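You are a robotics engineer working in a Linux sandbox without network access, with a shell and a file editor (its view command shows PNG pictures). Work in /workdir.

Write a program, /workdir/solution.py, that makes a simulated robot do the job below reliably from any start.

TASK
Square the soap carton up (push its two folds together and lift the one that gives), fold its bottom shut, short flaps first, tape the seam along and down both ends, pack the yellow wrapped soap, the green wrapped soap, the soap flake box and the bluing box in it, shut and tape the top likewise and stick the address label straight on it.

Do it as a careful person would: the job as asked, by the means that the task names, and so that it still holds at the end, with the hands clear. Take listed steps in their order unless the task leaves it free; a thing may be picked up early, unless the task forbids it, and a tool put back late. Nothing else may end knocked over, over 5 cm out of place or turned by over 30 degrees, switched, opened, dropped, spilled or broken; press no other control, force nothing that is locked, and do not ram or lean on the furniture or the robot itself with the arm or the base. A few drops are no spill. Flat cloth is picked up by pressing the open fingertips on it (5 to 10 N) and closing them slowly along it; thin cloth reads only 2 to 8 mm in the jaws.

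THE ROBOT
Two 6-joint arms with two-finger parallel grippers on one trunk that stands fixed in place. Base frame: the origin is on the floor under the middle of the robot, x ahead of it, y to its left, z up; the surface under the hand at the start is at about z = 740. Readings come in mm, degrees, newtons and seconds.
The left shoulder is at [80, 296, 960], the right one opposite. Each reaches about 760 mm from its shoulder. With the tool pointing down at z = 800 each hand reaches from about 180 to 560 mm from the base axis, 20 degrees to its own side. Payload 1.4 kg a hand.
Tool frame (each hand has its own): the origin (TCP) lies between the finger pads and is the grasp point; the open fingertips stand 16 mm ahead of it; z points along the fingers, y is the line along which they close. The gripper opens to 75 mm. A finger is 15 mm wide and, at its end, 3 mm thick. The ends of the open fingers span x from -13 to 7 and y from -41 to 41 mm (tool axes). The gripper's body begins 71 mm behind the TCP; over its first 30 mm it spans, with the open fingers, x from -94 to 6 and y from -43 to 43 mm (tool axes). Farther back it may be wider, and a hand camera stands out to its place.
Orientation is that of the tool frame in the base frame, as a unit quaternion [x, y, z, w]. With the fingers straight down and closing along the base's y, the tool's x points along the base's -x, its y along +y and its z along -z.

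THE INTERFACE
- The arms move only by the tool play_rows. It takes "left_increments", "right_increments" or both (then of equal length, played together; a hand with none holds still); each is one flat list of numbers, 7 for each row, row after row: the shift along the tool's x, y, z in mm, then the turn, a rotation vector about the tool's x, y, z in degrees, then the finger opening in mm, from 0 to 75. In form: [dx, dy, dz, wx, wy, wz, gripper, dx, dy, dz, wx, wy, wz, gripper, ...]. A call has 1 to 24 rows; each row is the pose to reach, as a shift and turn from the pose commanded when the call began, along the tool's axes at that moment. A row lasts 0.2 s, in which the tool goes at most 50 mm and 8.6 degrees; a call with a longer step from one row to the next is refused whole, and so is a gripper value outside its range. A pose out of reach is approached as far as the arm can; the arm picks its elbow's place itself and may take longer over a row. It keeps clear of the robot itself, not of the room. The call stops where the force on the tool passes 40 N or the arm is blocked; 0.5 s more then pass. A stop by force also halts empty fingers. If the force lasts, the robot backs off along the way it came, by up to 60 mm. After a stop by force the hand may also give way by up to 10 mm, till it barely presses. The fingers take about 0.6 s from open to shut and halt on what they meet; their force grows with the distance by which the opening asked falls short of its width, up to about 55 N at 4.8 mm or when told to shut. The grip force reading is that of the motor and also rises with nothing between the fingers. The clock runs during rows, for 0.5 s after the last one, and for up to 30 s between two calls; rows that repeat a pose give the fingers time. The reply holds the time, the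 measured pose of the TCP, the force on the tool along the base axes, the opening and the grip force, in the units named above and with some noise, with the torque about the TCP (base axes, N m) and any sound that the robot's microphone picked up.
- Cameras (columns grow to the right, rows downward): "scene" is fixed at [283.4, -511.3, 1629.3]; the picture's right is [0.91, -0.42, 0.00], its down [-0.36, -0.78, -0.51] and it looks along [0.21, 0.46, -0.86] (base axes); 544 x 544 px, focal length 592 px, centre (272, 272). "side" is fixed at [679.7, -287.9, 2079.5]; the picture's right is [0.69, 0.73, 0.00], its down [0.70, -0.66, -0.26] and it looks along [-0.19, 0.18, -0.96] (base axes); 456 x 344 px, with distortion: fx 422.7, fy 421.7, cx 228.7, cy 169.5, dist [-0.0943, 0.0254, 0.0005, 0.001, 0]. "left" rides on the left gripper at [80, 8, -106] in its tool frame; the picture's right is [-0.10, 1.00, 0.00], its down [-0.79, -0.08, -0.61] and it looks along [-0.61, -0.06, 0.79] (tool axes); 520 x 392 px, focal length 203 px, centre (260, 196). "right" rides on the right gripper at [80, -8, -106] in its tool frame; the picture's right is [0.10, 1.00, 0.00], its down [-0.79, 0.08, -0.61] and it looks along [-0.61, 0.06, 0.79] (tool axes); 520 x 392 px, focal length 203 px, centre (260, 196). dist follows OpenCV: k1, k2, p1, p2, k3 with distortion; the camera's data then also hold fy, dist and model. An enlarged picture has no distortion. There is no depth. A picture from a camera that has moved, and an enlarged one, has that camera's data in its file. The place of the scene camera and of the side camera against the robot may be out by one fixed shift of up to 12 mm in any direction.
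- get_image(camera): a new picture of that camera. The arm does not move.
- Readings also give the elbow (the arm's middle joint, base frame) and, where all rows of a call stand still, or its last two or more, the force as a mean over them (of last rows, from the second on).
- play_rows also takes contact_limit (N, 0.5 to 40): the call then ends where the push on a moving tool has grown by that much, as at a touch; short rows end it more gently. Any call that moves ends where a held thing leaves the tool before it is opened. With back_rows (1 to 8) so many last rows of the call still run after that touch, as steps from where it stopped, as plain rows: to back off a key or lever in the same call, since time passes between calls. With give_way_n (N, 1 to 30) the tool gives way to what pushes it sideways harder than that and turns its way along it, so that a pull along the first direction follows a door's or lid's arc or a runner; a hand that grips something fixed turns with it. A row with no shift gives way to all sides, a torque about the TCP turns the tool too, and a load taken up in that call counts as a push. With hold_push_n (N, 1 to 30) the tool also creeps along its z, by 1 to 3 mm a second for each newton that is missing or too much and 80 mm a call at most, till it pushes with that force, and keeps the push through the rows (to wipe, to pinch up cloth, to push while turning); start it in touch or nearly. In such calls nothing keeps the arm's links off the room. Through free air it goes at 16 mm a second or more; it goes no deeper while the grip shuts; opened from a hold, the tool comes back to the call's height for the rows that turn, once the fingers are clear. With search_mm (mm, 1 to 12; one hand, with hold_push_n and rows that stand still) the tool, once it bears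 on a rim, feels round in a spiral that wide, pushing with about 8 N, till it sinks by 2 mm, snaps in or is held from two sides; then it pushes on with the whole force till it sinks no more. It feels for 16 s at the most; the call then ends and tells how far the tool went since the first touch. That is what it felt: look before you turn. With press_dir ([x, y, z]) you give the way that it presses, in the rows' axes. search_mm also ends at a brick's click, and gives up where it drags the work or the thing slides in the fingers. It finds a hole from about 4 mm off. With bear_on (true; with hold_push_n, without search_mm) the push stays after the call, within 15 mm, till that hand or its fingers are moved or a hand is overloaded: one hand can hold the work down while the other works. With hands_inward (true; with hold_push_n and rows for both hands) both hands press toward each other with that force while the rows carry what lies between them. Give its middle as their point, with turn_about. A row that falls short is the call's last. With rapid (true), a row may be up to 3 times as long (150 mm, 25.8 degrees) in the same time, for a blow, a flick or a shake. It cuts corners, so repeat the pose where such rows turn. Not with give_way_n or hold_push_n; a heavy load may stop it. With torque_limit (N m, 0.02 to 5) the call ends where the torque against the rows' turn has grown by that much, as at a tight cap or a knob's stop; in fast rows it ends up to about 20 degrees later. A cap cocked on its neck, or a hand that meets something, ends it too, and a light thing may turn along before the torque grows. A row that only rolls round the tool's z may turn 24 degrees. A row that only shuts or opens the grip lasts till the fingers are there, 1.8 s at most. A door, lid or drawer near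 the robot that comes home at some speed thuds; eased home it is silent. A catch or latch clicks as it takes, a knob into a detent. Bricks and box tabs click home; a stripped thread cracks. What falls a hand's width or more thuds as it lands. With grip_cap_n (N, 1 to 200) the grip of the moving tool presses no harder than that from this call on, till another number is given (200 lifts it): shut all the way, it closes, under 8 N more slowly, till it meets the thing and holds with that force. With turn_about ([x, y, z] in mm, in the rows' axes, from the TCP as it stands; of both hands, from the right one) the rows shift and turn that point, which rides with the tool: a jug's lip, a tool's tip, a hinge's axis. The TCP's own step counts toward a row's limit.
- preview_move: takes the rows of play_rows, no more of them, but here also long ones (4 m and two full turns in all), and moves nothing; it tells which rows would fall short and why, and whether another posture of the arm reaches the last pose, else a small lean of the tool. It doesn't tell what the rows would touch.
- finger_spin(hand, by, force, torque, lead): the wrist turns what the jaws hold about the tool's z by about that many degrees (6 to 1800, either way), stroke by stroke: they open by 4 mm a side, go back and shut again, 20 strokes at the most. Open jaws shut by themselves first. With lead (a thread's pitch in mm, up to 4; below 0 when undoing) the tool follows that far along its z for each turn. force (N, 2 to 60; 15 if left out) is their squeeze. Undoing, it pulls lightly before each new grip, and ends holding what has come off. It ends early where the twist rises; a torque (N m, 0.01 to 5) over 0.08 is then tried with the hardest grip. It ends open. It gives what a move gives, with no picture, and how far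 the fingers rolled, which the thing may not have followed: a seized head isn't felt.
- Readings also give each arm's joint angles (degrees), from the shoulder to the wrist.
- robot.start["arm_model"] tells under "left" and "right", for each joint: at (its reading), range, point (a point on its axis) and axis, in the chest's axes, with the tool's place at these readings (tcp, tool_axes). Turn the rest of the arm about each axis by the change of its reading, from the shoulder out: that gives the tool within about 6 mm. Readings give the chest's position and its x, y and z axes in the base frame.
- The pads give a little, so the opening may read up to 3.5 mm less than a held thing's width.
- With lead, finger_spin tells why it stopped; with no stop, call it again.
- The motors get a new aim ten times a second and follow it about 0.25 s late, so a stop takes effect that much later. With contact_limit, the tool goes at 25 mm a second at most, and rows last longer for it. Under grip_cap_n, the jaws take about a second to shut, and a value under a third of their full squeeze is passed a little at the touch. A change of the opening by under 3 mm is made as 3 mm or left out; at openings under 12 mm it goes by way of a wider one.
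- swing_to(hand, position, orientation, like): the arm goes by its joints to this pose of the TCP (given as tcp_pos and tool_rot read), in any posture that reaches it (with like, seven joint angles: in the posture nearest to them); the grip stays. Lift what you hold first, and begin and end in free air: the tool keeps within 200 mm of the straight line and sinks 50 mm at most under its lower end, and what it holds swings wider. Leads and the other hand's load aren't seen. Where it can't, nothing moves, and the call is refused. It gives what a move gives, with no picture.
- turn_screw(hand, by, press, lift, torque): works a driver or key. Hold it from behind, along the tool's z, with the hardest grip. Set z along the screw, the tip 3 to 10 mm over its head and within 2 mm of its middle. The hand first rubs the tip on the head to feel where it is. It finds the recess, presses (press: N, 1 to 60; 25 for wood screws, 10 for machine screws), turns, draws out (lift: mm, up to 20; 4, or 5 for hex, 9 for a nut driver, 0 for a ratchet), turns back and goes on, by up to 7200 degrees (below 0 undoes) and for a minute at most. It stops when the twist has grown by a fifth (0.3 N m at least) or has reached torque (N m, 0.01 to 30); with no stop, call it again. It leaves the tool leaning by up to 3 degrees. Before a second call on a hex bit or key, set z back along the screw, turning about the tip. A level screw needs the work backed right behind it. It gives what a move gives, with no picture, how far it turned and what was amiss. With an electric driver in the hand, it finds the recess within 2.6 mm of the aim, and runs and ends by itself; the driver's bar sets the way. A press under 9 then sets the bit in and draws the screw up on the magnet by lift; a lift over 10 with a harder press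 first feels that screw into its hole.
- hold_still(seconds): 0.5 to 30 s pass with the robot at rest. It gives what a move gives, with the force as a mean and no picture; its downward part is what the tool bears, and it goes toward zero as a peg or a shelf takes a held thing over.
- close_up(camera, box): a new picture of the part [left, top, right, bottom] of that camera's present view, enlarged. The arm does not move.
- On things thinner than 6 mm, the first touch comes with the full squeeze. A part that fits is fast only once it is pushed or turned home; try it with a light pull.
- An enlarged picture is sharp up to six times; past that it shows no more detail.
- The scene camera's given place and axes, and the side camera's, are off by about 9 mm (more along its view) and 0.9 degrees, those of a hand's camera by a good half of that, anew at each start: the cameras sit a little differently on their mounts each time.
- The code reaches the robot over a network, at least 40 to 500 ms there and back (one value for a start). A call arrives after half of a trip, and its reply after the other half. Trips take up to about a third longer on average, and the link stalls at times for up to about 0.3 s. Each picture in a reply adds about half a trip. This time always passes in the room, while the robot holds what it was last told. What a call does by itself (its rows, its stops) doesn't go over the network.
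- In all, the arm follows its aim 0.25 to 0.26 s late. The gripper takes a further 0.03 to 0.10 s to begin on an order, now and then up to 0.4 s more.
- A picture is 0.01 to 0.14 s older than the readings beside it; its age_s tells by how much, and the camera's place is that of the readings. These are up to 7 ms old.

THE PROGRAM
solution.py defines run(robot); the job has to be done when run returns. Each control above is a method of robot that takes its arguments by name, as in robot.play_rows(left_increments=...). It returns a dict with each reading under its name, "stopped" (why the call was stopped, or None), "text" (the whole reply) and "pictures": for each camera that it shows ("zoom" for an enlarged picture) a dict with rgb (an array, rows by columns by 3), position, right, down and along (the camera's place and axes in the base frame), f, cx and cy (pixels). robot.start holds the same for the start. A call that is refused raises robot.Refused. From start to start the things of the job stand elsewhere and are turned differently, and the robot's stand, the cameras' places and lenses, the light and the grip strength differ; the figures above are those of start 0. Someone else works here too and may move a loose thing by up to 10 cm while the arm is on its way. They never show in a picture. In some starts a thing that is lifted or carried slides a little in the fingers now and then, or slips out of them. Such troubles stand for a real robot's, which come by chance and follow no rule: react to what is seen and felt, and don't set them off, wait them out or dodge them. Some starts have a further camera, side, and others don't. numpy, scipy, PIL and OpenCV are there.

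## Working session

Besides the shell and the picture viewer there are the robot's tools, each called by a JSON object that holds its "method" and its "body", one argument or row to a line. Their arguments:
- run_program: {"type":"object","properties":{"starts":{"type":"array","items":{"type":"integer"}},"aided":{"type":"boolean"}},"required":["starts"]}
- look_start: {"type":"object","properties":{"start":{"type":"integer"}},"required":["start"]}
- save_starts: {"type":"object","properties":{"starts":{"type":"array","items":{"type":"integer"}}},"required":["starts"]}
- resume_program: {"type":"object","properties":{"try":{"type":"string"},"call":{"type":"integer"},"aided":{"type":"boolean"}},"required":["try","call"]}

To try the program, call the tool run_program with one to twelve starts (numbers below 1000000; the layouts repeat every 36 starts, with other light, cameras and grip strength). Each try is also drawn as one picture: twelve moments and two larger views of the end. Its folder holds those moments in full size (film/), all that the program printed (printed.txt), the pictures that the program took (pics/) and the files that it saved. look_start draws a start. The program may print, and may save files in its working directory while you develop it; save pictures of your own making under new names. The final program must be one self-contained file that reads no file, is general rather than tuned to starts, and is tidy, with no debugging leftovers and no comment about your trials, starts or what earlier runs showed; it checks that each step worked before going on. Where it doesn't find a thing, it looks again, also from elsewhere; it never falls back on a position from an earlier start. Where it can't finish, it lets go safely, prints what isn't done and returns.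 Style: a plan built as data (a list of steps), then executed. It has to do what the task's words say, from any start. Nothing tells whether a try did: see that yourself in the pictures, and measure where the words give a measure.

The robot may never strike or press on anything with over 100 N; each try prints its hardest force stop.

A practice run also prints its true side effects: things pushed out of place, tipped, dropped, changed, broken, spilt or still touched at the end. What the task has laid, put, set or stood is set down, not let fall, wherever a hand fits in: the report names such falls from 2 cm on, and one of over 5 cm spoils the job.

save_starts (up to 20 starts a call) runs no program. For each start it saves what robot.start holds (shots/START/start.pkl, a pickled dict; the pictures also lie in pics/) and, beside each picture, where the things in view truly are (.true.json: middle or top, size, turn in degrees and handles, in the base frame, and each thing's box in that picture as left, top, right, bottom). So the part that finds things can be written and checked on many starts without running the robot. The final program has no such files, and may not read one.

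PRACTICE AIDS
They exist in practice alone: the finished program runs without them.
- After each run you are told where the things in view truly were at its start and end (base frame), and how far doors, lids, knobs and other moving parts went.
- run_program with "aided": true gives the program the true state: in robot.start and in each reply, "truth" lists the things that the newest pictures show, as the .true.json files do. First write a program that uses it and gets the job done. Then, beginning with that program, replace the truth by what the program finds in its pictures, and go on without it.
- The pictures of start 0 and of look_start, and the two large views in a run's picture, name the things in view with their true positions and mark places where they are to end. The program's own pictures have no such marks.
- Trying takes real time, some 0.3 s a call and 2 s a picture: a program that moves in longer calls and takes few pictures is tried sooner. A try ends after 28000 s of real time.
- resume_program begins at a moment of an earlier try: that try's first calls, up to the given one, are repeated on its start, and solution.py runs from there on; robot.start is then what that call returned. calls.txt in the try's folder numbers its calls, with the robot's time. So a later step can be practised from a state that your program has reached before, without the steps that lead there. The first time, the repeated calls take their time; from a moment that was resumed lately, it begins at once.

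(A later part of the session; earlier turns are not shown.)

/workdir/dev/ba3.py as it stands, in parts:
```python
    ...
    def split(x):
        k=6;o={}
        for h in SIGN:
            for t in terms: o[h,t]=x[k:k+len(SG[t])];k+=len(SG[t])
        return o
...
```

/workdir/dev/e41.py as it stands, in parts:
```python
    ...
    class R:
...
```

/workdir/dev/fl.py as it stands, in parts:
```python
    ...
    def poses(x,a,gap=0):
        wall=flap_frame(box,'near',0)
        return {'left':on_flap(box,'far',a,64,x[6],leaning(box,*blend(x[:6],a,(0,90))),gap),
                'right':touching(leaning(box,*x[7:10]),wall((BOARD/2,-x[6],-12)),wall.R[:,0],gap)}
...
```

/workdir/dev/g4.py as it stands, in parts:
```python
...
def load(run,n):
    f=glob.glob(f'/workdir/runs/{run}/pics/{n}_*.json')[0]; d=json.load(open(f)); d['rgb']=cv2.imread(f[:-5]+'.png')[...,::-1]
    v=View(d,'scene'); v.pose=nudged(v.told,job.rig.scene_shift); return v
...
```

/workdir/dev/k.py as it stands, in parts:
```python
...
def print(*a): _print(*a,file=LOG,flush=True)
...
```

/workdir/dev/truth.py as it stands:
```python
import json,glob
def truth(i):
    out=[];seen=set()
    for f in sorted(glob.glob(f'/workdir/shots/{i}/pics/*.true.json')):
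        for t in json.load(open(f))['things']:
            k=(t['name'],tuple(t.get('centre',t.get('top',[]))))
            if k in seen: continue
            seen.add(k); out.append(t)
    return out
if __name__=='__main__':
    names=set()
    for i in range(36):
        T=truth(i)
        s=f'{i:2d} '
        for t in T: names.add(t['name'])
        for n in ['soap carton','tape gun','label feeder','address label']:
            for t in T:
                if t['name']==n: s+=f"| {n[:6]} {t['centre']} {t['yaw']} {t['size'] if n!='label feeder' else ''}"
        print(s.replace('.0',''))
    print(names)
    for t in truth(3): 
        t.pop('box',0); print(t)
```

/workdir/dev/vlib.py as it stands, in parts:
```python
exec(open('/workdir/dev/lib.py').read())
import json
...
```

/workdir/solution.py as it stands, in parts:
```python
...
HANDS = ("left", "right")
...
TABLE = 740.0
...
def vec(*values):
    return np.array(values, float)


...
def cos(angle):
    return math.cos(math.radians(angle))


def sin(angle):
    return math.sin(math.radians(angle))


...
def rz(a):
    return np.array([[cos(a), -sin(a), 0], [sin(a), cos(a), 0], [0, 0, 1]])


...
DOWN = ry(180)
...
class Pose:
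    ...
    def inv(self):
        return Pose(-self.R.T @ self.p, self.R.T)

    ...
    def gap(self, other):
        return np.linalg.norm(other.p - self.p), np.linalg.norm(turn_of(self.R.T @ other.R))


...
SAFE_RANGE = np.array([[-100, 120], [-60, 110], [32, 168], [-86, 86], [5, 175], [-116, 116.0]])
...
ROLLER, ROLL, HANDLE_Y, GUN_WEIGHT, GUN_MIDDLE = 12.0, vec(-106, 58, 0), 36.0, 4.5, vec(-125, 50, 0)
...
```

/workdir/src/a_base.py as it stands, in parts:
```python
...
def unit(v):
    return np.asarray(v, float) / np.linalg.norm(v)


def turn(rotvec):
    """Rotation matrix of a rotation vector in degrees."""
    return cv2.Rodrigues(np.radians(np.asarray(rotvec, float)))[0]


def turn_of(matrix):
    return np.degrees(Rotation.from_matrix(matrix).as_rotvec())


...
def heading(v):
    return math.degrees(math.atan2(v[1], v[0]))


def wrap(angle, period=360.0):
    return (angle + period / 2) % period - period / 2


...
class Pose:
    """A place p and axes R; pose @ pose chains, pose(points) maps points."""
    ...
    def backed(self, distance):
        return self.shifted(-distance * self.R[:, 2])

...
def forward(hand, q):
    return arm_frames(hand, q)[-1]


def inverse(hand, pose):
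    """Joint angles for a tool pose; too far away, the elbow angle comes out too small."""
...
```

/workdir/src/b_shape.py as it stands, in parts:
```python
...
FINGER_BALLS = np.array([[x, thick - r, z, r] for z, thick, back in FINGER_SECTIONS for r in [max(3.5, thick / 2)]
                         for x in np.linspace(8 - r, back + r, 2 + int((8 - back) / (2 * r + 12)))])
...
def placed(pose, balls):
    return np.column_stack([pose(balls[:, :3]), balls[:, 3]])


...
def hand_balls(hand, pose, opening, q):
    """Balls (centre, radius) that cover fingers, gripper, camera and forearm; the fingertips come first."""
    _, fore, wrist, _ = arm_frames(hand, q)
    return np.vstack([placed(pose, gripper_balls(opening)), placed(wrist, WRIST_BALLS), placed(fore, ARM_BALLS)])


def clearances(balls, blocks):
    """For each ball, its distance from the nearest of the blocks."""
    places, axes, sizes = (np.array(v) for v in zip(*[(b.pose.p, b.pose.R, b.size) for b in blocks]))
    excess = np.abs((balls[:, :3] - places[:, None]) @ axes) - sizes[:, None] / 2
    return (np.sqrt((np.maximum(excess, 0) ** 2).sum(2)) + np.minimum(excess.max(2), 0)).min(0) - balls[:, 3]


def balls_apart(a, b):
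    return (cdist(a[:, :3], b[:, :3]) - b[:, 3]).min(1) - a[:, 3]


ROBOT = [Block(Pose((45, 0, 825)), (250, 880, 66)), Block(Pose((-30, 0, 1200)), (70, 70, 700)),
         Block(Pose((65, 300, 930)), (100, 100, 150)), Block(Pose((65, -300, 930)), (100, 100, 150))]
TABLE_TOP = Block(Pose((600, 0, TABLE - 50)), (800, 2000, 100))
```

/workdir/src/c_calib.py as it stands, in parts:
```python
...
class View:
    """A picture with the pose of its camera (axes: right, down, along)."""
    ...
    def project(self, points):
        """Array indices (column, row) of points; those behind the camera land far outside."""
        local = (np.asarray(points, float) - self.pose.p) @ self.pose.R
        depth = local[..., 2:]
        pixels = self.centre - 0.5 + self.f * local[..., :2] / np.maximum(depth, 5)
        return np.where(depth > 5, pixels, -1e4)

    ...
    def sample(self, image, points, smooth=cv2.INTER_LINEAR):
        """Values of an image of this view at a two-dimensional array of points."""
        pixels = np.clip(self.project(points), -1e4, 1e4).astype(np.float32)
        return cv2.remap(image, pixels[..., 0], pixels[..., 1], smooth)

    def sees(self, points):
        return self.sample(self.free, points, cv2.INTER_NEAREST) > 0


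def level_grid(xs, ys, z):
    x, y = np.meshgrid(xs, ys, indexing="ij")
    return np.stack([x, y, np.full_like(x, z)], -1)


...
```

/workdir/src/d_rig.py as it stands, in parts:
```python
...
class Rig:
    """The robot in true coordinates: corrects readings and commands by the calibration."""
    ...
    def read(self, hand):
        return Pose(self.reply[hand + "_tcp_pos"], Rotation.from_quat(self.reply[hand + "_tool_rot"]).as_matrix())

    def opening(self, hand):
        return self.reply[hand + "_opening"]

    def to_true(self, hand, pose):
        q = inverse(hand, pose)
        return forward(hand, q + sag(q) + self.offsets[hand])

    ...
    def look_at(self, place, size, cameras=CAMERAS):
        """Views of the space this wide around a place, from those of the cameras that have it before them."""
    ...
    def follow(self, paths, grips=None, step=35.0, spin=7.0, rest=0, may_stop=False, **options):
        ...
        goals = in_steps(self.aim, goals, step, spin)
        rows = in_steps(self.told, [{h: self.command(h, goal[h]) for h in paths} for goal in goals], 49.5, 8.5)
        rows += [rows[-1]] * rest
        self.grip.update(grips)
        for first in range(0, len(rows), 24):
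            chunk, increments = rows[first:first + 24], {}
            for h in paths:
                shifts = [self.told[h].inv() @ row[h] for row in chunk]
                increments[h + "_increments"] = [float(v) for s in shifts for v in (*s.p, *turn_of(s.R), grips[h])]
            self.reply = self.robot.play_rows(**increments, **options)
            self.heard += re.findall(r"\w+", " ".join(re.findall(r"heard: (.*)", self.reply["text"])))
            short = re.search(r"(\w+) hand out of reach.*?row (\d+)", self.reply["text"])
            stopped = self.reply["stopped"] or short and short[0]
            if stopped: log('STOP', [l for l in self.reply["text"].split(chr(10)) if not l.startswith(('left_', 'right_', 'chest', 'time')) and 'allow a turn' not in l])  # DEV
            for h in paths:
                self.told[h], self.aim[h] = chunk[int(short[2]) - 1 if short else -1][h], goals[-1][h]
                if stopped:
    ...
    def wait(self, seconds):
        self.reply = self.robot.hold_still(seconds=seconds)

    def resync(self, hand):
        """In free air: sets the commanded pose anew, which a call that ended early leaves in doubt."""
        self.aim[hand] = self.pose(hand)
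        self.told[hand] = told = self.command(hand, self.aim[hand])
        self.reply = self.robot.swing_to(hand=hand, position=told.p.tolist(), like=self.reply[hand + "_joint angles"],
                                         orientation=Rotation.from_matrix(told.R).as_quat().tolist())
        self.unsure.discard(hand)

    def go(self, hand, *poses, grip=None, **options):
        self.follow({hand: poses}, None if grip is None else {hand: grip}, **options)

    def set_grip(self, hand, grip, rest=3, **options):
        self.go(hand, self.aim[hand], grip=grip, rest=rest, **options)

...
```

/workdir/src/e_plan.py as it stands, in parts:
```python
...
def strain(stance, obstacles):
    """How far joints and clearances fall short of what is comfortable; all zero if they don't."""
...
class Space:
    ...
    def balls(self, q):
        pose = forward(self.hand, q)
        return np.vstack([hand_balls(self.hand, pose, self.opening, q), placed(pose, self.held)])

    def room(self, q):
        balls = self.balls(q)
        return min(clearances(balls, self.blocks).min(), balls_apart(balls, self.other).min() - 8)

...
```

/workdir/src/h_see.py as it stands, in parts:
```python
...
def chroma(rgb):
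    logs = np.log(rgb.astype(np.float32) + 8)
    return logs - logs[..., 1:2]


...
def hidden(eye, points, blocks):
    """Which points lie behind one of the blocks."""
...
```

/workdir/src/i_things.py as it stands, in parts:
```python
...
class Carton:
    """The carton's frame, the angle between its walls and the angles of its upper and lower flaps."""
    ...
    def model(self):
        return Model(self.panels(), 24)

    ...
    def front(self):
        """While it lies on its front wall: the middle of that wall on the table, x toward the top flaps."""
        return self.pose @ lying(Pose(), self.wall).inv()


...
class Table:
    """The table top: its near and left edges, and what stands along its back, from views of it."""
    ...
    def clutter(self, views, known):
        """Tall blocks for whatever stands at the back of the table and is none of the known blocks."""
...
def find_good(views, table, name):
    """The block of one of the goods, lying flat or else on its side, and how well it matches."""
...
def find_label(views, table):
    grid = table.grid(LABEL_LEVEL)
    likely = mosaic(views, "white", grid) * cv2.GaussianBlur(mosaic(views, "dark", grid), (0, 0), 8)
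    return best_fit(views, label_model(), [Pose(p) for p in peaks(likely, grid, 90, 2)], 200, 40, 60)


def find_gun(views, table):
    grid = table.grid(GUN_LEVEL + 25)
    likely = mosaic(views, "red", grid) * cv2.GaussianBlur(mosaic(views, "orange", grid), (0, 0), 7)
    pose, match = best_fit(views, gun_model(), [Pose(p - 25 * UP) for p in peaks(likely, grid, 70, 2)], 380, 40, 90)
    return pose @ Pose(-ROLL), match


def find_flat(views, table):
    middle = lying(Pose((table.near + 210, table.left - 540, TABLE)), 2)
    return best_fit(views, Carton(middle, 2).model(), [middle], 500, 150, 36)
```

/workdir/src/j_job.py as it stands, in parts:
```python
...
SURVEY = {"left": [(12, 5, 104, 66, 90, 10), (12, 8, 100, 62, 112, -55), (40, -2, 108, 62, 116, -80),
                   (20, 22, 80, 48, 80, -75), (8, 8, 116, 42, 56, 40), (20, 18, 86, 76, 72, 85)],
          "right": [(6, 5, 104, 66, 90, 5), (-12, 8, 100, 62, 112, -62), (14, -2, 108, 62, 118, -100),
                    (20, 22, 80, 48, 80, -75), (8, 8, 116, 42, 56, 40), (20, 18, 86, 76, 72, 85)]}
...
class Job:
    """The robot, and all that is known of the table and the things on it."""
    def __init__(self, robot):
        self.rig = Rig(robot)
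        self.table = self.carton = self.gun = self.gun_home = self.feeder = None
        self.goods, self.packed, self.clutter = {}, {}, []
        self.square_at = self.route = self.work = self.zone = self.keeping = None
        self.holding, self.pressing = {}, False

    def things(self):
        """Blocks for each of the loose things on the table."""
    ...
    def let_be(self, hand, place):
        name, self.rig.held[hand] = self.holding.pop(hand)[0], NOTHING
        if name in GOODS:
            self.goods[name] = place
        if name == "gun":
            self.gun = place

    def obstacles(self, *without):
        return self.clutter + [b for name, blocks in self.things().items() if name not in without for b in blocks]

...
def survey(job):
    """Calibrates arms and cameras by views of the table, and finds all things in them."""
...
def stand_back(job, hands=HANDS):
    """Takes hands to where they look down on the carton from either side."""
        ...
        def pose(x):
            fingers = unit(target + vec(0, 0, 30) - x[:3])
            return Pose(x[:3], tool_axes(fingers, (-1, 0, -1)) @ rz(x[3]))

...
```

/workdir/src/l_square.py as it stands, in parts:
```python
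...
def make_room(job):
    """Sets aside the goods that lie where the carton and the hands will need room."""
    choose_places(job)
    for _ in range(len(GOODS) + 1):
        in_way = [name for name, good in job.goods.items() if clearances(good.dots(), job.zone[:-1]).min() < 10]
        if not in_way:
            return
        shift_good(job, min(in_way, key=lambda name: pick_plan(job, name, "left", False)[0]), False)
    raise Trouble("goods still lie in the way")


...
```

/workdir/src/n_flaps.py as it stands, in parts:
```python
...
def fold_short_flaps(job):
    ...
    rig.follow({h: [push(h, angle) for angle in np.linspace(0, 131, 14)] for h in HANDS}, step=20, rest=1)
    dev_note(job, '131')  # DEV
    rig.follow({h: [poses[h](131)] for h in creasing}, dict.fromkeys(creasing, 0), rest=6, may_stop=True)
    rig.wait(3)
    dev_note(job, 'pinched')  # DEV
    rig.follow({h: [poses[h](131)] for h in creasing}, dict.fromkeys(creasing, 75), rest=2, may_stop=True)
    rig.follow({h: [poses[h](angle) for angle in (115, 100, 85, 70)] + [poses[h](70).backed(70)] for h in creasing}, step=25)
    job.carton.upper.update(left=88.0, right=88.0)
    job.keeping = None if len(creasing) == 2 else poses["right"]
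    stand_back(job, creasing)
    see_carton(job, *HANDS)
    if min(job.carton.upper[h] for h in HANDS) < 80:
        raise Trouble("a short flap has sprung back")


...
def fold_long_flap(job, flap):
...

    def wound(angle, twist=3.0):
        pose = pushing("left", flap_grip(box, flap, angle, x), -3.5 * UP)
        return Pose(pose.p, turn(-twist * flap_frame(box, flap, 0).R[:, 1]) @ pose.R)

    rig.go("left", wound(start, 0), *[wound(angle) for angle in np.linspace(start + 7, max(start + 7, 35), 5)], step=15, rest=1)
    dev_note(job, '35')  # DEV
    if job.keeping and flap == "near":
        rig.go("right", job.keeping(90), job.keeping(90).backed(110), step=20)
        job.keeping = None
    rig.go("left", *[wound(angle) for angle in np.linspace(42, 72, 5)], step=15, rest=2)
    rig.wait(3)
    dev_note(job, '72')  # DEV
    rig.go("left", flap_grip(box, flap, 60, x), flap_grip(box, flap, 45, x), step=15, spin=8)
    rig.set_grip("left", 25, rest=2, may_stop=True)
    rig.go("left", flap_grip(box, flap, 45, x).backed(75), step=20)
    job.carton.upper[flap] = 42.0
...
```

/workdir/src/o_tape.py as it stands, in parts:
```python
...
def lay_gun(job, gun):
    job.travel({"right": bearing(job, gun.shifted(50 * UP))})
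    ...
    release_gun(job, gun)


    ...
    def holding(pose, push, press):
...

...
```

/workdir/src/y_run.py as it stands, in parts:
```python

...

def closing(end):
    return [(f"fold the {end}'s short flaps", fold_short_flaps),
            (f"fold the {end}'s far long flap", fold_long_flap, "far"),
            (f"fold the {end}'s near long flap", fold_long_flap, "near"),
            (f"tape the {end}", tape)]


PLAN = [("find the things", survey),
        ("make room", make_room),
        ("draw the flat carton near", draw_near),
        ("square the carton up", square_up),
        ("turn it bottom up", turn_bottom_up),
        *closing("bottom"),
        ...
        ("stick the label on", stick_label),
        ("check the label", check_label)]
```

```bash
cd /workdir && cp dev/dbg.py dev/dbg_old.py && python3 - <<'E'
import re
p='src/n_flaps.py'; s=open(p).read()
s=s.replace('''job.keeping = None if len(creasing) == 2 else poses["right"]''','''job.keeping = None if len(creasing) == 2 else poses["right"](90)''')
s=s.replace('''rig.go("right", job.keeping(90), job.keeping(90).backed(110), step=20)''','''rig.go("right", job.keeping, job.keeping.backed(110), step=20)''')
open(p,'w').write(s)
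p='src/y_run.py'; s=open(p).read()
s=s.replace('''        ("check the label", check_label)]''','''        ("check the label", check_label)]
TRIES = 3


def set_down(job, hand):
    """Puts away the gun or the good that a hand still holds; if that has slipped out, finds it again."""
    rig, name = job.rig, job.holding[hand][0]
    if rig.opening(hand) < (0.15 if name == "label" else 12):
        job.let_be(hand, job.gun if name == "gun" else job.goods.get(name))
        job.lost.add(name)
    elif name == "gun":
        lay_gun(job, job.gun)
    elif name in GOODS:
        put(job, hand, job.goods[name], 28, 22)


def let_go(job):
    """After trouble: both hands let go of the carton, put away what they hold and draw back."""
    rig, job.keeping, job.pressing = job.rig, None, False
    for hand in HANDS:
        rig.go(hand, rig.pose(hand), may_stop=True)
        if hand not in job.holding and 1 < rig.opening(hand) < 15:
            rig.set_grip(hand, 25, may_stop=True)
    for hand in HANDS:
        near = job.carton and clearances(rig.balls(hand), job.obstacles()).min() < 15
        if near and hand not in job.holding:
            rig.go(hand, rig.pose(hand).backed(60), step=20, may_stop=True)
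    for hand in list(job.holding):
        set_down(job, hand)
    if job.carton:
        stand_back(job)


def attempt(what, step, *arguments):
    try:
        step(*arguments)
    except (Trouble, arguments[0].rig.robot.Refused) as trouble:
        print(f"{what}: {trouble}")
        dev_trouble(arguments[0], what, trouble)  # DEV
        return False
    return True


def run(robot):
    job = Job(robot)
    job, first = dev_start(job)  # DEV
    for number, (what, step, *arguments) in enumerate(PLAN):
        if not dev_step(job, number, first, what): continue  # DEV
        for _ in range(TRIES):
            if attempt(what, step, job, *arguments):
                break
            attempt("let go", let_go, job)
        else:
            print("Not done:", "; ".join(later[0] for later in PLAN[number:]))
            return
        dev_done(job, number, what)  # DEV
    print("The carton is packed, taped and labelled.")''')
open(p,'w').write(s)
p='src/j_job.py'; s=open(p).read()
s=s.replace("self.holding, self.pressing = {}, False","self.holding, self.pressing, self.lost = {}, False, set()")
open(p,'w').write(s)
E
cat > dev/dbg.py <<'E'

# ---- dev helpers
import pickle, time, os, glob, traceback
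np.set_printoptions(linewidth=200, suppress=True, precision=1)
LOG = open('log.txt', 'w')
T0 = time.time()
class DEV: mine = Pose(); truth = {}; last = 99; stop_on_trouble = 2; troubles = 0; n = 0; notes = True; calls = 0
def log(*a): print(*a, file=LOG, flush=True)
def st(rig, tag=''):
    for h in HANDS:
        P = rig.pose(h); Aim = rig.aim[h]
        log(' ', tag, h[0], 't=%.0f' % rig.reply['time_s'], 'p', P.p, 'err', P.p - Aim.p, turn_of(P.R @ Aim.R.T), 'F', np.array(rig.reply[h + '_ft_force']), 'op', rig.opening(h), 'room %.0f' % rig.room(h, Aim))
def dump(name, x): pickle.dump(x, open(name, 'wb'))
def plain(v): return dict(rgb=v.rgb, camera=v.camera, f=v.f, centre=v.centre, told=(v.told.p, v.told.R), pose=(v.pose.p, v.pose.R), free=v.free, cast=v.cast, joints=getattr(v, 'joints', None))
def unplain(d):
    v = View.__new__(View); v.cast = np.zeros(3); v.__dict__.update(d); v.told = Pose(*d['told']); v.pose = Pose(*d['pose']); return v
class Spy:
    def __init__(self, robot):
        self._robot = robot; self.start = robot.start; self.Refused = robot.Refused; self.note(robot.start)
    def note(self, r):
        if not r.get('pictures'): return
        T = r.get('truth') or []
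        if isinstance(T, dict): T = T.get('things', T)
        for t in T:
            name = t['name'].replace('soap carton ', '')
            key = (name, tuple(np.round(np.array(t['centre']) / 25))) if name == 'wrapped soap' else (name,)
            DEV.truth[key] = dict(t, name=name, t=r['time_s'])
        DEV.now = r['time_s']
    def __getattr__(self, name):
        def call(**k):
            r = getattr(self._robot, name)(**k); self.note(r); DEV.calls += 1
            return r
        return call
def fresh(age=6.0):
    D = {}
    for t in sorted(DEV.truth.values(), key=lambda t: -t['t']):
        if t['t'] > DEV.now - age:
            t = dict(t); name = t['name']
            if 'centre' in t: t['centre'] = DEV.mine(t['centre'])
            if 'axis' in t: t['axis'] = DEV.mine.R @ t['axis']
            if 'yaw' in t: t['yaw'] = t['yaw'] + heading(DEV.mine.R[:, 0])
            while name in D: name += "'"
            D[name] = t
    return D
def wall_angle(D):
    a = [t['now'] if 'back' not in k else 180 - t['now'] for k, t in D.items() if k.endswith('wall')]
    return a[0] if a else None
def box_of(D):
    us = [-np.array(t['axis']) for k, t in D.items() if k.endswith('wall')]
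    sg = {'front bottom flap': 1, 'front top flap': -1, 'back bottom flap': -1, 'back top flap': 1}
    vs = [s * np.array(D[k]['axis']) for k, s in sg.items() if k in D]
    if not us or not vs: return None
    u = unit(np.mean(us, 0)); v = unit(np.mean(vs, 0)); v = unit(v - u * (u @ v)); R = np.column_stack([u, v, np.cross(u, v)])
    a = wall_angle(D); d = R @ vec(0, -cos(a), sin(a)); n = R @ vec(0, sin(a), cos(a)); w = R[:, 2]
    offs = {'soap carton': -85 * d - 1.75 * w, 'back wall': 85 * d + 1.75 * w, 'left wall': 120 * v + 1.75 * n, 'right wall': -120 * v - 1.75 * n}
    return Pose(np.mean([np.array(D[k]['centre']) - o for k, o in offs.items() if k in D], 0), R)
def carton_truth(D=None):
    D = D or fresh(); K = box_of(D)
    fl = {''.join(w[0] for w in k.split()[:2]): round(t['now']) for k, t in sorted(D.items()) if 'flap' in k and "'" not in k and abs(t['now']) > 1}
    if K is None: return None, 'no truth %s' % fl if fl else ''
    return K, 'TRUE %s yaw %.1f top %s walls %s %s' % (K.p, heading(K.R[:, 1]) - 90, np.round(K.R[:, 0] * 100).astype(int), wall_angle(D), fl)
def overlay(v, model, pose, size, out=300):
    m = np.array(model.marks); m = m[~hidden(pose.inv()(v.pose.p), m[:, :3], model.blocks)]
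    c = v.project(pose(m[:, :3].mean(0))) if len(m) else v.centre; r = size / 2 * v.f / np.linalg.norm(pose.p - v.pose.p); k = out / 2 / r
    im = cv2.warpAffine(v.rgb, np.array([[k, 0, out / 2 - k * c[0]], [0, k, out / 2 - k * c[1]]]), (out, out), flags=cv2.INTER_CUBIC)
    for u, x in zip((v.project(pose(m[:, :3])) - c) * k + out / 2, m):
        if abs(u).max() < 2000: cv2.circle(im, tuple(int(round(a)) for a in u), 1, (0, 255, 255) if x[6] < 0 else (255, 255, 255) if x[7] > 0 else (0, 0, 0), -1)
    return im
def keep(job, kind, views, model, pose, size, **more):
    DEV.n += 1; name = 'v%04d_%s' % (job.rig.reply['time_s'], kind)
    if views:
        cv2.imwrite(name + '.png', np.hstack([overlay(v, model, pose, size) for v in views[:3]])[..., ::-1])
        pdump(name + '.pkl', dict(views=[plain(v) for v in views], pose=pose, truth=fresh(), obstacles=job.obstacles('carton')[len(job.clutter):], **more))
    return name
def nearest(D, names, p):
    c = [t for t in D.values() if t['name'] in names]
    return min(c, key=lambda t: np.linalg.norm(t['centre'] - p)) if c else None
GOOD_NAMES = ('wrapped soap', 'soap flake box', 'bluing box')
def dev_survey(job, views):
    D = fresh(999); pairs = []
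    dump('survey.pkl', dict(views=[plain(v) for v in views], start=list(DEV.truth.values()), truth=[]))
    for p, names in [(g.pose.p, GOOD_NAMES) for g in job.goods.values()] + [(job.feeder.p, ('address label',)), (job.gun((-141.5, 50.5, 0)), ('red tape gun',)), (job.carton.front().p, ('soap carton',))]:
        t = nearest(D, names, p)
        if t and np.linalg.norm((t['centre'] - p)[:2]) < 25: pairs.append((t['centre'][:2], p[:2]))
    log('  table', job.table.near, job.table.left, 'carton', job.carton.front().p, '%.1f' % heading(job.carton.front().R[:, 0]), 'gun', job.gun.p, '%.0f' % heading(job.gun.R[:, 0]), 'label', job.feeder.p, {k[:5]: g.pose.p[:2].round().tolist() for k, g in job.goods.items()})
    if len(pairs) > 2:
        a, b = map(np.array, zip(*pairs)); ca, cb = a.mean(0), b.mean(0); A, B = a - ca, b - cb
        ang = math.degrees(math.atan2((A[:, 0] * B[:, 1] - A[:, 1] * B[:, 0]).sum(), (A * B).sum()))
        DEV.mine = Pose(np.r_[cb, 0] - rz(ang) @ np.r_[ca, 0], rz(ang))
        log('  frame', DEV.mine.p, '%.2f' % ang, 'resid', np.linalg.norm(DEV.mine(np.c_[a, 0 * a[:, 0]])[:, :2] - b, axis=1))
def dev_carton(job, views, seen, match, flaps):
    name = keep(job, 'carton', views, seen.model(), seen.pose, 480, before=job.carton, seen=seen, flaps=flaps)
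    K, text = carton_truth(); yaw = heading(seen.pose.R[:, 1]) - 90
    err = 'err %s %.1f' % (seen.pose.p - K.p, wrap(yaw - heading(K.R[:, 1]) + 90)) if K else ''
    log('  %s m=%.2f' % (name, match), ''.join(v.camera[0] for v in views), seen.pose.p, '%.1f' % yaw, 'moved %.0f %.1f' % job.carton.pose.gap(seen.pose), {f: seen.upper[f] for f in flaps} or '', err, text)
def dev_thing(job, views, model, guess, pose, match):
    size = 2.2 * np.linalg.norm(model.marks[:, :3], axis=1).max() + 40
    name = keep(job, 'thing', views, model, pose, size, guess=guess, marks=model.marks, blocks=model.blocks, spacing=model.spacing, carton=job.carton); D = fresh(); err = ''
    if size > 350: P, names, yaw0 = pose @ Pose(-ROLL) @ Pose((-141.5, 50.5, 0)), ('red tape gun',), 0
    elif size > 220: P, names, yaw0 = pose, ('address label',), 90
    else: P, names, yaw0 = pose, GOOD_NAMES, 0
    t = nearest(D, names, P.p)
    if t: err = '%s err %s %.1f tilt %s' % (t['name'], P.p - t['centre'], wrap(heading(P.R[:, 0]) - t['yaw'] - yaw0, 180), t.get('tilt'))
    log('  %s m=%.2f' % (name, match), ''.join(v.camera[0] for v in views), pose.p, 'moved %.0f %.1f' % guess.gap(pose), err)
def dev_shot(job, size=520):
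    if DEV.notes and job.carton: job.rig.look_at(job.carton.pose.p, size, ('scene',)); return True
def dev_note(job, tag):
    st(job.rig, tag)
    if dev_shot(job): log('   ', tag, carton_truth(fresh(0.5))[1])
def dev_gun(job, tag):
    rig = job.rig; box = job.carton.pose; G = box.inv() @ rig.pose('right') @ job.holding['right'][1].inv()
    text = ''
    if tag in ('ready', 'mid', 'bottom', 'cut') and dev_shot(job, 600):
        t = fresh(0.5).get('red tape gun'); text = carton_truth(fresh(0.5))[1]
        if t: text = 'gun err %s ' % (G((-141.5, 50.5, 0)) - box.inv()(t['centre'])) + text
    log('  gun', tag, 't=%.0f' % rig.reply['time_s'], G.p - (0, 0, 52.25), 'op', rig.opening('right'), rig.heard, text)
class _P(pickle.Pickler):
    def persistent_id(self, o):
        if isinstance(o, type) and globals().get(o.__name__) is o and o.__name__ not in ('Rotation',): return ('c', o.__name__)
        if o is getattr(self, 'robot', 0): return ('r',)
class _U(pickle.Unpickler):
    def persistent_load(self, pid): return globals()[pid[1]] if pid[0] == 'c' else self.robot
def pdump(name, x, robot=0):
    with open(name, 'wb') as f:
        p = _P(f, 4); p.robot = robot; p.dump(x)
def pload(name, robot=None):
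    u = _U(open(name, 'rb')); u.robot = robot; return u.load()
def dev_done(job, number, what):
    rig = job.rig; rig.wait(0.5); r = rig.reply
    pdump('/workdir/dev/ck/%.2f_%d_%d.pkl' % (r['time_s'], r['left_tcp_pos'][0], r['right_tcp_pos'][0]), (what, job, DEV.mine, DEV.calls), rig.robot)
    log('DONE', number, what, 'call', DEV.calls, 't=%.1f real %.0f cpu %.0f' % (r['time_s'], time.time() - T0, time.process_time()))
def dev_start(job):
    robot = Spy(job.rig.robot); job.rig.robot = robot; r = robot.start; DEV.now = r['time_s']
    if r['time_s'] < 1: return job, 0
    def far(f):
        t, a, b = map(float, os.path.basename(f)[:-4].split('_'))
        return 5 * abs(t - r['time_s']) + abs(a - r['left_tcp_pos'][0]) + abs(b - r['right_tcp_pos'][0]) - os.path.getmtime(f) * 1e-9
    f = min(glob.glob('/workdir/dev/ck/*.pkl'), key=far); what, old, DEV.mine, DEV.calls = pload(f, robot); log('RESTORED', what, f)
    job.__dict__.update(old.__dict__); job.rig.reply = r
    return job, [p[0] for p in PLAN].index(what) + 1
def dev_step(job, number, first, what):
    if first <= number <= DEV.last: log('---', number, what); return True
class Enough(BaseException): pass
def dev_trouble(job, what, trouble):
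    log('TROUBLE', what, trouble, [(f.name, f.lineno) for f in traceback.extract_tb(trouble.__traceback__)][1:]); st(job.rig)
    try: dev_shot(job, 800)
    except Exception: pass
    DEV.troubles += 1
    if DEV.troubles >= DEV.stop_on_trouble: raise Enough()
_Rig_init = Rig.__init__
def _init(self, robot):
    if 'scene' not in robot.start.get('pictures', {}): robot = type('R', (), dict(start=dict(robot.start, pictures={'scene': dict(rgb=np.zeros((8, 8, 3), np.uint8), f=1, cx=1, cy=1, position=(0, 0, 0), right=(1, 0, 0), down=(0, 1, 0), along=(0, 0, 1))}), real=robot))
    _Rig_init(self, robot); self.robot = getattr(robot, 'real', robot) if isinstance(robot, type) else robot
Rig.__init__ = _init
_run = run
def run(robot):
    try: _run(robot)
    except Enough: print('dev: stopped')
    except Exception: log(traceback.format_exc()); raise
E
mkdir -p dev/ck_old && mv dev/ck/* dev/ck_old/ ; ./mk; cat runs/056*/calls.txt | head -5; grep -n "" runs/057_start19/calls.txt | head -8
```

```text
18:52:16
1 0.3 s get_image
2 6.2 s play_rows
3 7.5 s play_rows
4 10.9 s play_rows
5 13.3 s play_rows
1:1 2.3 s play_rows
2:2 2.3 s get_image
3:3 2.4 s get_image
4:4 5.7 s play_rows
5:5 5.7 s get_image
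6:6 5.8 s get_image
7:7 5.9 s get_image
8:8 9.6 s play_rows
```

```bash
cd /workdir && cat > dev/lib.py <<'E'
import glob, os
os.chdir('/workdir/dev')
for f in sorted(glob.glob('/workdir/src/[a-y]_*.py')) + ['/workdir/dev/dbg.py']:
    exec(compile(open(f).read(), f, 'exec'))
os.chdir('/workdir')
def log(*a): print(*a, flush=True)
def save(img, name='t'): cv2.imwrite(f'/workdir/dev/{name}.png', img[..., ::-1])
def grid_of(ims, cols):
    h = max(i.shape[0] for i in ims); w = max(i.shape[1] for i in ims)
    ims = [np.pad(i, ((0, h - i.shape[0]), (0, w - i.shape[1]), (0, 0))) for i in ims]
    ims += [np.zeros_like(ims[0])] * (-len(ims) % cols)
    return np.vstack([np.hstack(ims[i:i + cols]) for i in range(0, len(ims), cols)])
def why(stances,obstacles=[]):
    for i,s in enumerate(stances):
        for h,p in s.poses.items():
            q=inverse(h,p); B=hand_balls(h,p,s.openings.get(h,0),q)
            c=clearances(B,s.work+[TABLE_TOP]); d=clearances(B,list(obstacles)+s.others+ROBOT); n=len(FINGER_BALLS)*2
            print('   ',i,h[0],np.round(q).astype(int),'finger %.0f body %.0f(%d) obst %.0f(%d)'%(c[20:n].min(),c[n:].min(),c[n:].argmin(),d.min(),d.argmin()-n),'strain %.1f'%strain(s,list(obstacles)).max())
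E
python3 - <<'E'
exec(open('/workdir/dev/truth.py').read().split("if __name__")[0])
import numpy as np
for i in range(36):
    T=truth(i); g=lambda n:[t for t in T if t['name']==n]
    print(i,[ (n[:5],[t['centre'][:2]+[t['yaw']] for t in g(n)]) for n in ('soap carton','red tape gun','address label')], len([t for t in T if t['name'] in('wrapped soap','soap flake box','bluing box')]))
E
grep -h "red tape gun" -o runs/05[1-7]*/*.txt | head -1; ls runs/057_start19
```

```text
0 [('soap ', [[400.0, -65.0, -90.0]]), ('red t', []), ('addre', [[545.0, 195.0, -90.0]])] 4
1 [('soap ', [[448.0, -150.0, -84.0]]), ('red t', []), ('addre', [[630.0, 73.0, -95.0]])] 4
2 [('soap ', []), ('red t', []), ('addre', [[633.0, 57.0, -89.0]])] 4
3 [('soap ', [[426.0, -214.0, -92.0]]), ('red t', []), ('addre', [[589.0, 108.0, -104.0]])] 4
4 [('soap ', [[467.0, -282.0, -104.0]]), ('red t', []), ('addre', [[560.0, 103.0, -59.0]])] 4
5 [('soap ', [[398.0, -97.0, -80.0]]), ('red t', []), ('addre', [[655.0, 236.0, -86.0]])] 4
6 [('soap ', [[493.0, -252.0, -102.0]]), ('red t', []), ('addre', [[595.0, -5.0, -90.0]])] 4
7 [('soap ', [[367.0, -94.0, -91.0]]), ('red t', []), ('addre', [[635.0, 187.0, -94.0]])] 4
8 [('soap ', [[520.0, -156.0, -88.0]]), ('red t', []), ('addre', [[665.0, 124.0, -72.0]])] 4
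9 [('soap ', [[456.0, -147.0, -94.0]]), ('red t', []), ('addre', [[605.0, 70.0, -85.0]])] 4
10 [('soap ', []), ('red t', []), ('addre', [[616.0, 109.0, -69.0]])] 4
11 [('soap ', [[400.0, -192.0, -83.0]]), ('red t', []), ('addre', [[663.0, -14.0, -78.0]])] 4
12 [('soap ', [[498.0, -208.0, -104.0]]), ('red t', []), ('addre', [[594.0, 69.0, -105.0]])] 4
13 [('soap ', [[451.0, -162.0, -96.0]]), ('red t', []), ('addre', [[702.0, 75.0, -68.0]])] 4
14 [('soap ', [[516.0, -165.0, -93.0]]), ('red t', []), ('addre', [[695.0, 95.0, -90.0]])] 4
15 [('soap ', [[542.0, -156.0, -90.0]]), ('red t', []), ('addre', [[595.0, 145.0, -90.0]])] 4
16 [('soap ', [[436.0, -172.0, -69.0]]), ('red t', []), ('addre', [[596.0, 58.0, -91.0]])] 4
17 [('soap ', [[439.0, -228.0, -90.0]]), ('red t', []), ('addre', [[616.0, -19.0, -107.0]])] 4
18 [('soap ', []), ('red t', []), ('addre', [[653.0, 83.0, -96.0]])] 4
19 [('soap ', []), ('red t', []), ('addre', [[681.0, -48.0, -110.0]])] 4
20 [('soap ', []), ('red t', []), ('addre', [[645.0, 95.0, -90.0]])] 4
21 [('soap ', [[541.0, -117.0, -95.0]]), ('red t', []), ('addre', [[577.0, 165.0, -98.0]])] 4
22 [('soap ', []), ('red t', []), ('addre', [[666.0, 145.0, -91.0]])] 4
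23 [('soap ', []), ('red t', []), ('addre', [[664.0, -23.0, -90.0]])] 4
24 [('soap ', [[429.0, -124.0, -71.0]]), ('red t', []), ('addre', [[667.0, 89.0, -65.0]])] 4
25 [('soap ', [[473.0, -199.0, -78.0]]), ('red t', []), ('addre', [[700.0, 101.0, -97.0]])] 4
26 [('soap ', [[495.0, -249.0, -81.0]]), ('red t', []), ('addre', [[576.0, 106.0, -80.0]])] 4
27 [('soap ', [[450.0, -165.0, -90.0]]), ('red t', []), ('addre', [[595.0, 95.0, -90.0]])] 4
28 [('soap ', [[385.0, -211.0, -108.0]]), ('red t', []), ('addre', [[588.0, 57.0, -109.0]])] 4
29 [('soap ', []), ('red t', []), ('addre', [[566.0, 1.0, -73.0]])] 4
30 [('soap ', [[474.0, -255.0, -78.0]]), ('red t', []), ('addre', [[564.0, -49.0, -87.0]])] 4
31 [('soap ', [[483.0, -200.0, -97.0]]), ('red t', []), ('addre', [[630.0, 57.0, -83.0]])] 4
32 [('soap ', [[374.0, -242.0, -82.0]]), ('red t', []), ('addre', [[626.0, 37.0, -100.0]])] 4
33 [('soap ', []), ('red t', []), ('addre', [[504.0, 123.0, -73.0]])] 4
34 [('soap ', [[537.0, -190.0, -100.0]]), ('red t', []), ('addre', [[657.0, 82.0, -109.0]])] 4
35 [('soap ', [[433.0, -142.0, -95.0]]), ('red t', []), ('addre', [[677.0, 132.0, -85.0]])] 4
calls.txt
film
film.png
log.txt
pics
printed.txt
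solution.py
survey.pkl
```

```bash
cd /workdir && cat > dev/cache.py <<'E'
# builds dev/jobs/<layout>.pkl from the newest survey of each start
import sys
exec(open('/workdir/dev/lib.py').read())
os.makedirs('dev/jobs',exist_ok=True)
for f in sorted(glob.glob('runs/*/survey.pkl')):
    s=int(f.split('_start')[1].split('/')[0]); out='dev/jobs/%d.pkl'%(s%36)
    if os.path.exists(out) or int(f[5:8])<57: continue
    V=[unplain(v) for v in pickle.load(open(f,'rb'))['views']]
    W=level_grid(np.arange(330,640,10.),np.arange(-450,250,10.),TABLE)
    for cam in CAMERAS:
        c=np.median(np.vstack([chroma(v.sample(v.rgb,W))[v.sees(W)] for v in V if v.camera==cam]),0)-WOOD
        for v in V:
            if v.camera==cam: v.cast=c
    job=Job.__new__(Job); job.holding={}
    table=job.table=Table(V); job.goods={n:find_good(V,table,n)[0] for n in GOODS}; job.feeder=find_label(V,table)[0]; job.gun=job.gun_home=find_gun(V,table)[0]
    job.carton=Carton(find_flat(V,table)[0],2.0); job.clutter=table.clutter(V,[b for bs in job.things().values() for b in bs])
    pdump(out,job.__dict__); print(s,table.near,table.left,job.carton.front().p,job.gun.p,heading(job.gun.R[:,0]),flush=True)
E
cat > dev/dry.py <<'E'
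import sys
exec(open('/workdir/dev/lib.py').read())
V=int(os.environ.get('V',0)); DEV.notes=False; DEV.now=0
_log=log
def log(*a):
    if V: _log(*a)
class Fake:
    class Refused(Exception): pass
    def __init__(s):
        s.P={'left':Pose((317,235,1004),DOWN),'right':Pose((271,-17,958),DOWN)}; s.g={h:75. for h in HANDS}; s.t=0; s.job=None; s.pics=0; s.bad={}
        s.start=s.reply(); s.start['pictures']={'scene':dict(rgb=np.zeros((8,8,3),np.uint8),f=1,cx=1,cy=1,position=(0,0,0),right=(1,0,0),down=(0,1,0),along=(0,0,1))}
    def reply(s):
        r=dict(time_s=s.t,stopped=None,text='heard: rip\n' if s.job and s.job.holding.get('right',(0,))[0]=='gun' else '',pictures={})
        if r['text'] and 'rip' in s.job.rig.heard and s.job.rig.aim['right'].p[2]>1 and getattr(s,'cut',0): r['text']='heard: snap'
        for h in HANDS:
            r[h+'_tcp_pos']=s.P[h].p; r[h+'_tool_rot']=Rotation.from_matrix(s.P[h].R).as_quat(); r[h+'_ft_force']=(0,0,0); r[h+'_joint angles']=[0]*7
            o=s.g[h]
            if o==0 and s.job:
                j=s.job; p=s.P[h].p
                if h in j.holding: n=j.holding[h][0]; o=21.8 if n=='gun' else .4 if n=='label' else GOODS[n][1][1]
                elif any(np.linalg.norm(g.pose.p-p)<40 for g in j.goods.values()): o=min(j.goods.values(),key=lambda g:np.linalg.norm(g.pose.p-p)).size[1]
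                elif np.linalg.norm(j.gun((-205,30,0))-p)<50: o=21.8
                elif s.what.endswith('long flap'): o=2.6
                elif 'label' in s.what: o=.4
            r[h+'_opening']=o
        return r
    def flag(s,k,v): s.bad[k]=min(s.bad.get(k,99),round(v))
    def play_rows(s,**k):
        rows={h:np.reshape(k[h+'_increments'],(-1,7)) for h in HANDS if h+'_increments' in k}; P0=dict(s.P); j=s.job
        for i in range(len(next(iter(rows.values())))):
            for h,r in rows.items():
                P=P0[h]@Pose(r[i,:3],turn(r[i,3:6])); a,b=s.P[h].gap(P); assert a<50.01 and b<8.61,(a,b); s.P[h]=P; s.g[h]=r[i,6]
            s.t+=.2
            if not j.carton: continue
            B={}
            for h in HANDS:
                P=j.rig.to_true(h,s.P[h]); q=inverse(h,P); B[h]=np.vstack([hand_balls(h,P,round(s.g[h]),q),placed(P,j.rig.held[h])])
                if h in rows:
                    room=j.rig.room(h,s.P[h])
                    if room<1: s.flag('limit %s J%d'%(h[0],1+np.minimum(q-SAFE_RANGE[:,0],SAFE_RANGE[:,1]-q).argmin()),room)
                    for n,bl in dict(j.things(),clutter=j.clutter,robot=ROBOT).items():
                        if n=='carton': continue
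                        c=clearances(B[h],bl)
                        if c.min()<3 and not (c.argmin()<len(FINGER_BALLS)*2 and (n[:6] in s.what or n=='gun' and 'tape' in s.what or n=='feeder' and 'label' in s.what or n in GOODS and s.what=='make room')): s.flag('%s~%s'%(h[0],n[:7]),c.min())
            d=balls_apart(B['left'],B['right']).min()
            if d<10: s.flag('arms',d)
        s.t+=1.0; return s.reply()
    def hold_still(s,seconds): s.t+=seconds; return s.reply()
def survey_stub(job):
    job.__dict__.update(pload('dev/jobs/%d.pkl'%LAYOUT)); 
    for h in HANDS: job.rig.robot.P[h]=forward(h,SURVEY[h][-1])
    job.rig.reply=job.rig.robot.reply()
    for h in HANDS: job.rig.told[h]=job.rig.read(h); job.rig.aim[h]=job.rig.pose(h); job.rig.led[h]=inverse(h,job.rig.aim[h])
def see_carton(job,*f,**k): job.rig.robot.pics+=3; return 0
def see_close(job,model,guess,size,hand): job.rig.robot.pics+=2; return guess
def see_walls(job,front): stand_back(job); job.rig.robot.pics+=3
def check_stub(job): stand_back(job)
def dev_gun(job,tag): job.rig.robot.cut=tag=='bottom'
def dev_note(job,tag): pass
_tune=tune
def tune(*a,**k):
    x,left=_tune(*a,**k); who=sys._getframe(1).f_code.co_qualname.split('.')[0]
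    if left>6 and who!='pick_plan': robot.flag('strain '+who,-left)
    return x,left
for LAYOUT in [int(a) for a in sys.argv[1:]] or sorted(int(os.path.basename(f)[:-4]) for f in glob.glob('dev/jobs/*.pkl')):
    robot=Fake(); job=robot.job=Job(robot); out=[]; c0=time.process_time()
    for what,step,*args in PLAN:
        robot.what=what; robot.bad={}; t0=robot.t; c1=time.process_time(); log('---',what)
        try: {survey:survey_stub,check_label:check_stub}.get(step,step)(job,*args)
        except Trouble as e: out.append('   TROUBLE %s: %s %s'%(what,e,[f.name for f in traceback.extract_tb(e.__traceback__)][1:])); break
        finally:
            if robot.bad: out.append('   %s: %s'%(what,robot.bad))
        log('    t %.0f cpu %.1f'%(robot.t-t0,time.process_time()-c1))
    print('layout',LAYOUT,'sim %.0f s, %d pics, cpu %.0f'%(robot.t,robot.pics,time.process_time()-c0)); print('\n'.join(out),flush=True)
E
export OMP_NUM_THREADS=1 OPENBLAS_NUM_THREADS=1; time python3 dev/cache.py
```

```text
15 242.5 407.5 [ 536.8 -151.5  740. ] [ 605.4 -556.8  769. ] 9.846880549138547
19 292.5 257.5 [ 538.7 -284.2  740. ] [ 649.8 -705.4  769. ] -3.492854309889018
23 277.5 252.5 [ 415.5 -312.2  740. ] [ 666.  -740.2  769. ] 7.59801403462369
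29 202.5 302.5 [ 488.6 -270.1  740. ] [ 586.3 -643.3  769. ] 30.66991914609381
30 192.5 257.5 [ 471.4 -254.8  740. ] [ 602.9 -618.3  769. ] 23.68421052631578
31 247.5 307.5 [ 482.7 -201.1  740. ] [ 638.2 -654.3  769. ] 25.93307704083064
32 252.5 297.5 [ 376.4 -249.7  740. ] [ 612.5 -680.2  769. ] 19.320564759664872
4 287.5 257.5 [ 460.2 -279.2  740. ] [ 691.8 -642.6  769. ] 28.04785629296669
real	3m7.404s
user	2m58.867s
sys	0m16.874s
```

```bash
cd /workdir && export OMP_NUM_THREADS=1 OPENBLAS_NUM_THREADS=1; time V=1 python3 dev/dry.py 31 2>&1 | tail -80
```

```text
--- find the things
Traceback (most recent call last):
  File "/workdir/dev/dry.py", line 69, in <module>
    try: {survey:survey_stub,check_label:check_stub}.get(step,step)(job,*args)
         ~~~~~~~~~~~~~~~~~~~~~~~~~~~~~~~~~~~~~~~~~~~~~~~~~~~~~~~~~~^^^^^^^^^^^
  File "/workdir/dev/dry.py", line 50, in survey_stub
    job.__dict__.update(pload('dev/jobs/%d.pkl'%LAYOUT));
                        ~~~~~^^^^^^^^^^^^^^^^^^^^^^^^^^
  File "/workdir/dev/dbg.py", line 127, in pload
    u = _U(open(name, 'rb')); u.robot = robot; return u.load()
                                                      ~~~~~~^^
TypeError: 'NoneType' object cannot be interpreted as an integer
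real	0m0.845s
user	0m0.764s
sys	0m0.085s
```

```bash
cd /workdir && sed -i 's/def pdump(name, x, robot=0)/def pdump(name, x, robot=_P)/; s/def pload(name, robot=None)/def pload(name, robot=0)/; s/if o is getattr(self, .robot., 0): return/if o is self.robot: return/' dev/dbg.py && export OMP_NUM_THREADS=1 OPENBLAS_NUM_THREADS=1; time V=1 python3 dev/dry.py 31 2>&1 | tail -80
```

```text
--- find the things
    t 0 cpu 0.0
--- make room
places [ 398. -150.  740.] 0.0 route 2 work [ 418. -175.  740.] cost 5.2 1.8
    t 67 cpu 8.7
--- draw the flat carton near
  drag left [-12.7   4.6 -34.6   5.5  24.1] 6.0
  drag right [-10.   0.   0.  -8.   0.] 0.0
  dragged l t=78 p [340.6 -76.6 724.3] err [-0.3 -0.5  2.3] [-0.2 -0.6  0.3] F [0 0 0] op 0.0 room 43
  dragged r t=78 p [ 365.3 -317.1  756.7] err [-0.3  2.3  1.2] [ 0.4 -0.4  0.5] F [0 0 0] op 0.0 room 47
    t 14 cpu 1.6
--- square the carton up
  square l t=99 p [398.5 -61.1 765.4] err [-0.4 -1.  -2.7] [0.6 0.3 0.3] F [0 0 0] op 0.0 room 53
  square r t=99 p [ 393.5 -298.4  902.1] err [-2.1  2.4 -5.7] [ 0.4  0.6 -0.1] F [0 0 0] op 0.0 room 29
    t 41 cpu 1.8
--- turn it bottom up
  pinch left [ 52.  40. -18.] 0.0
  pinch right [ 56.3  53.4 -17.9] 0.0
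    t 25 cpu 1.9
--- fold the bottom's short flaps
  crease left [  0.   25.    0.    0.   15.    0.    7.5   1.9   1.3 -39.8] 0.4
  crease right [-31.5  13.6  -3.  -10.3   8.6  -0.2   5.1  -1.1  -0.1 -36.6] 0.8
    t 21 cpu 4.1
--- fold the bottom's far long flap
  grip far [14.  61.3 96. ] 0.2
    t 23 cpu 0.7
--- fold the bottom's near long flap
  grip near [ 5.9 61.7 96.4] 0.3
    t 24 cpu 1.1
--- tape the bottom
  shift gun [180.  53.] 53.8 (np.float64(44.721359549995796), np.float64(0.0))
layout 31 sim 216 s, 43 pics, cpu 20
   make room: {'arms': -44, 'l~soap fl': -2}
   turn it bottom up: {'limit r J4': 0}
   fold the bottom's short flaps: {'limit r J4': 0}
   TROUBLE tape the bottom: out of reach for the right hand ['tape', 'ready_gun', 'shift_gun', 'take_gun', 'travel', 'travel']
   tape the bottom: {'strain shift_gun': -54}
real	0m21.522s
user	0m21.139s
sys	0m0.117s
```

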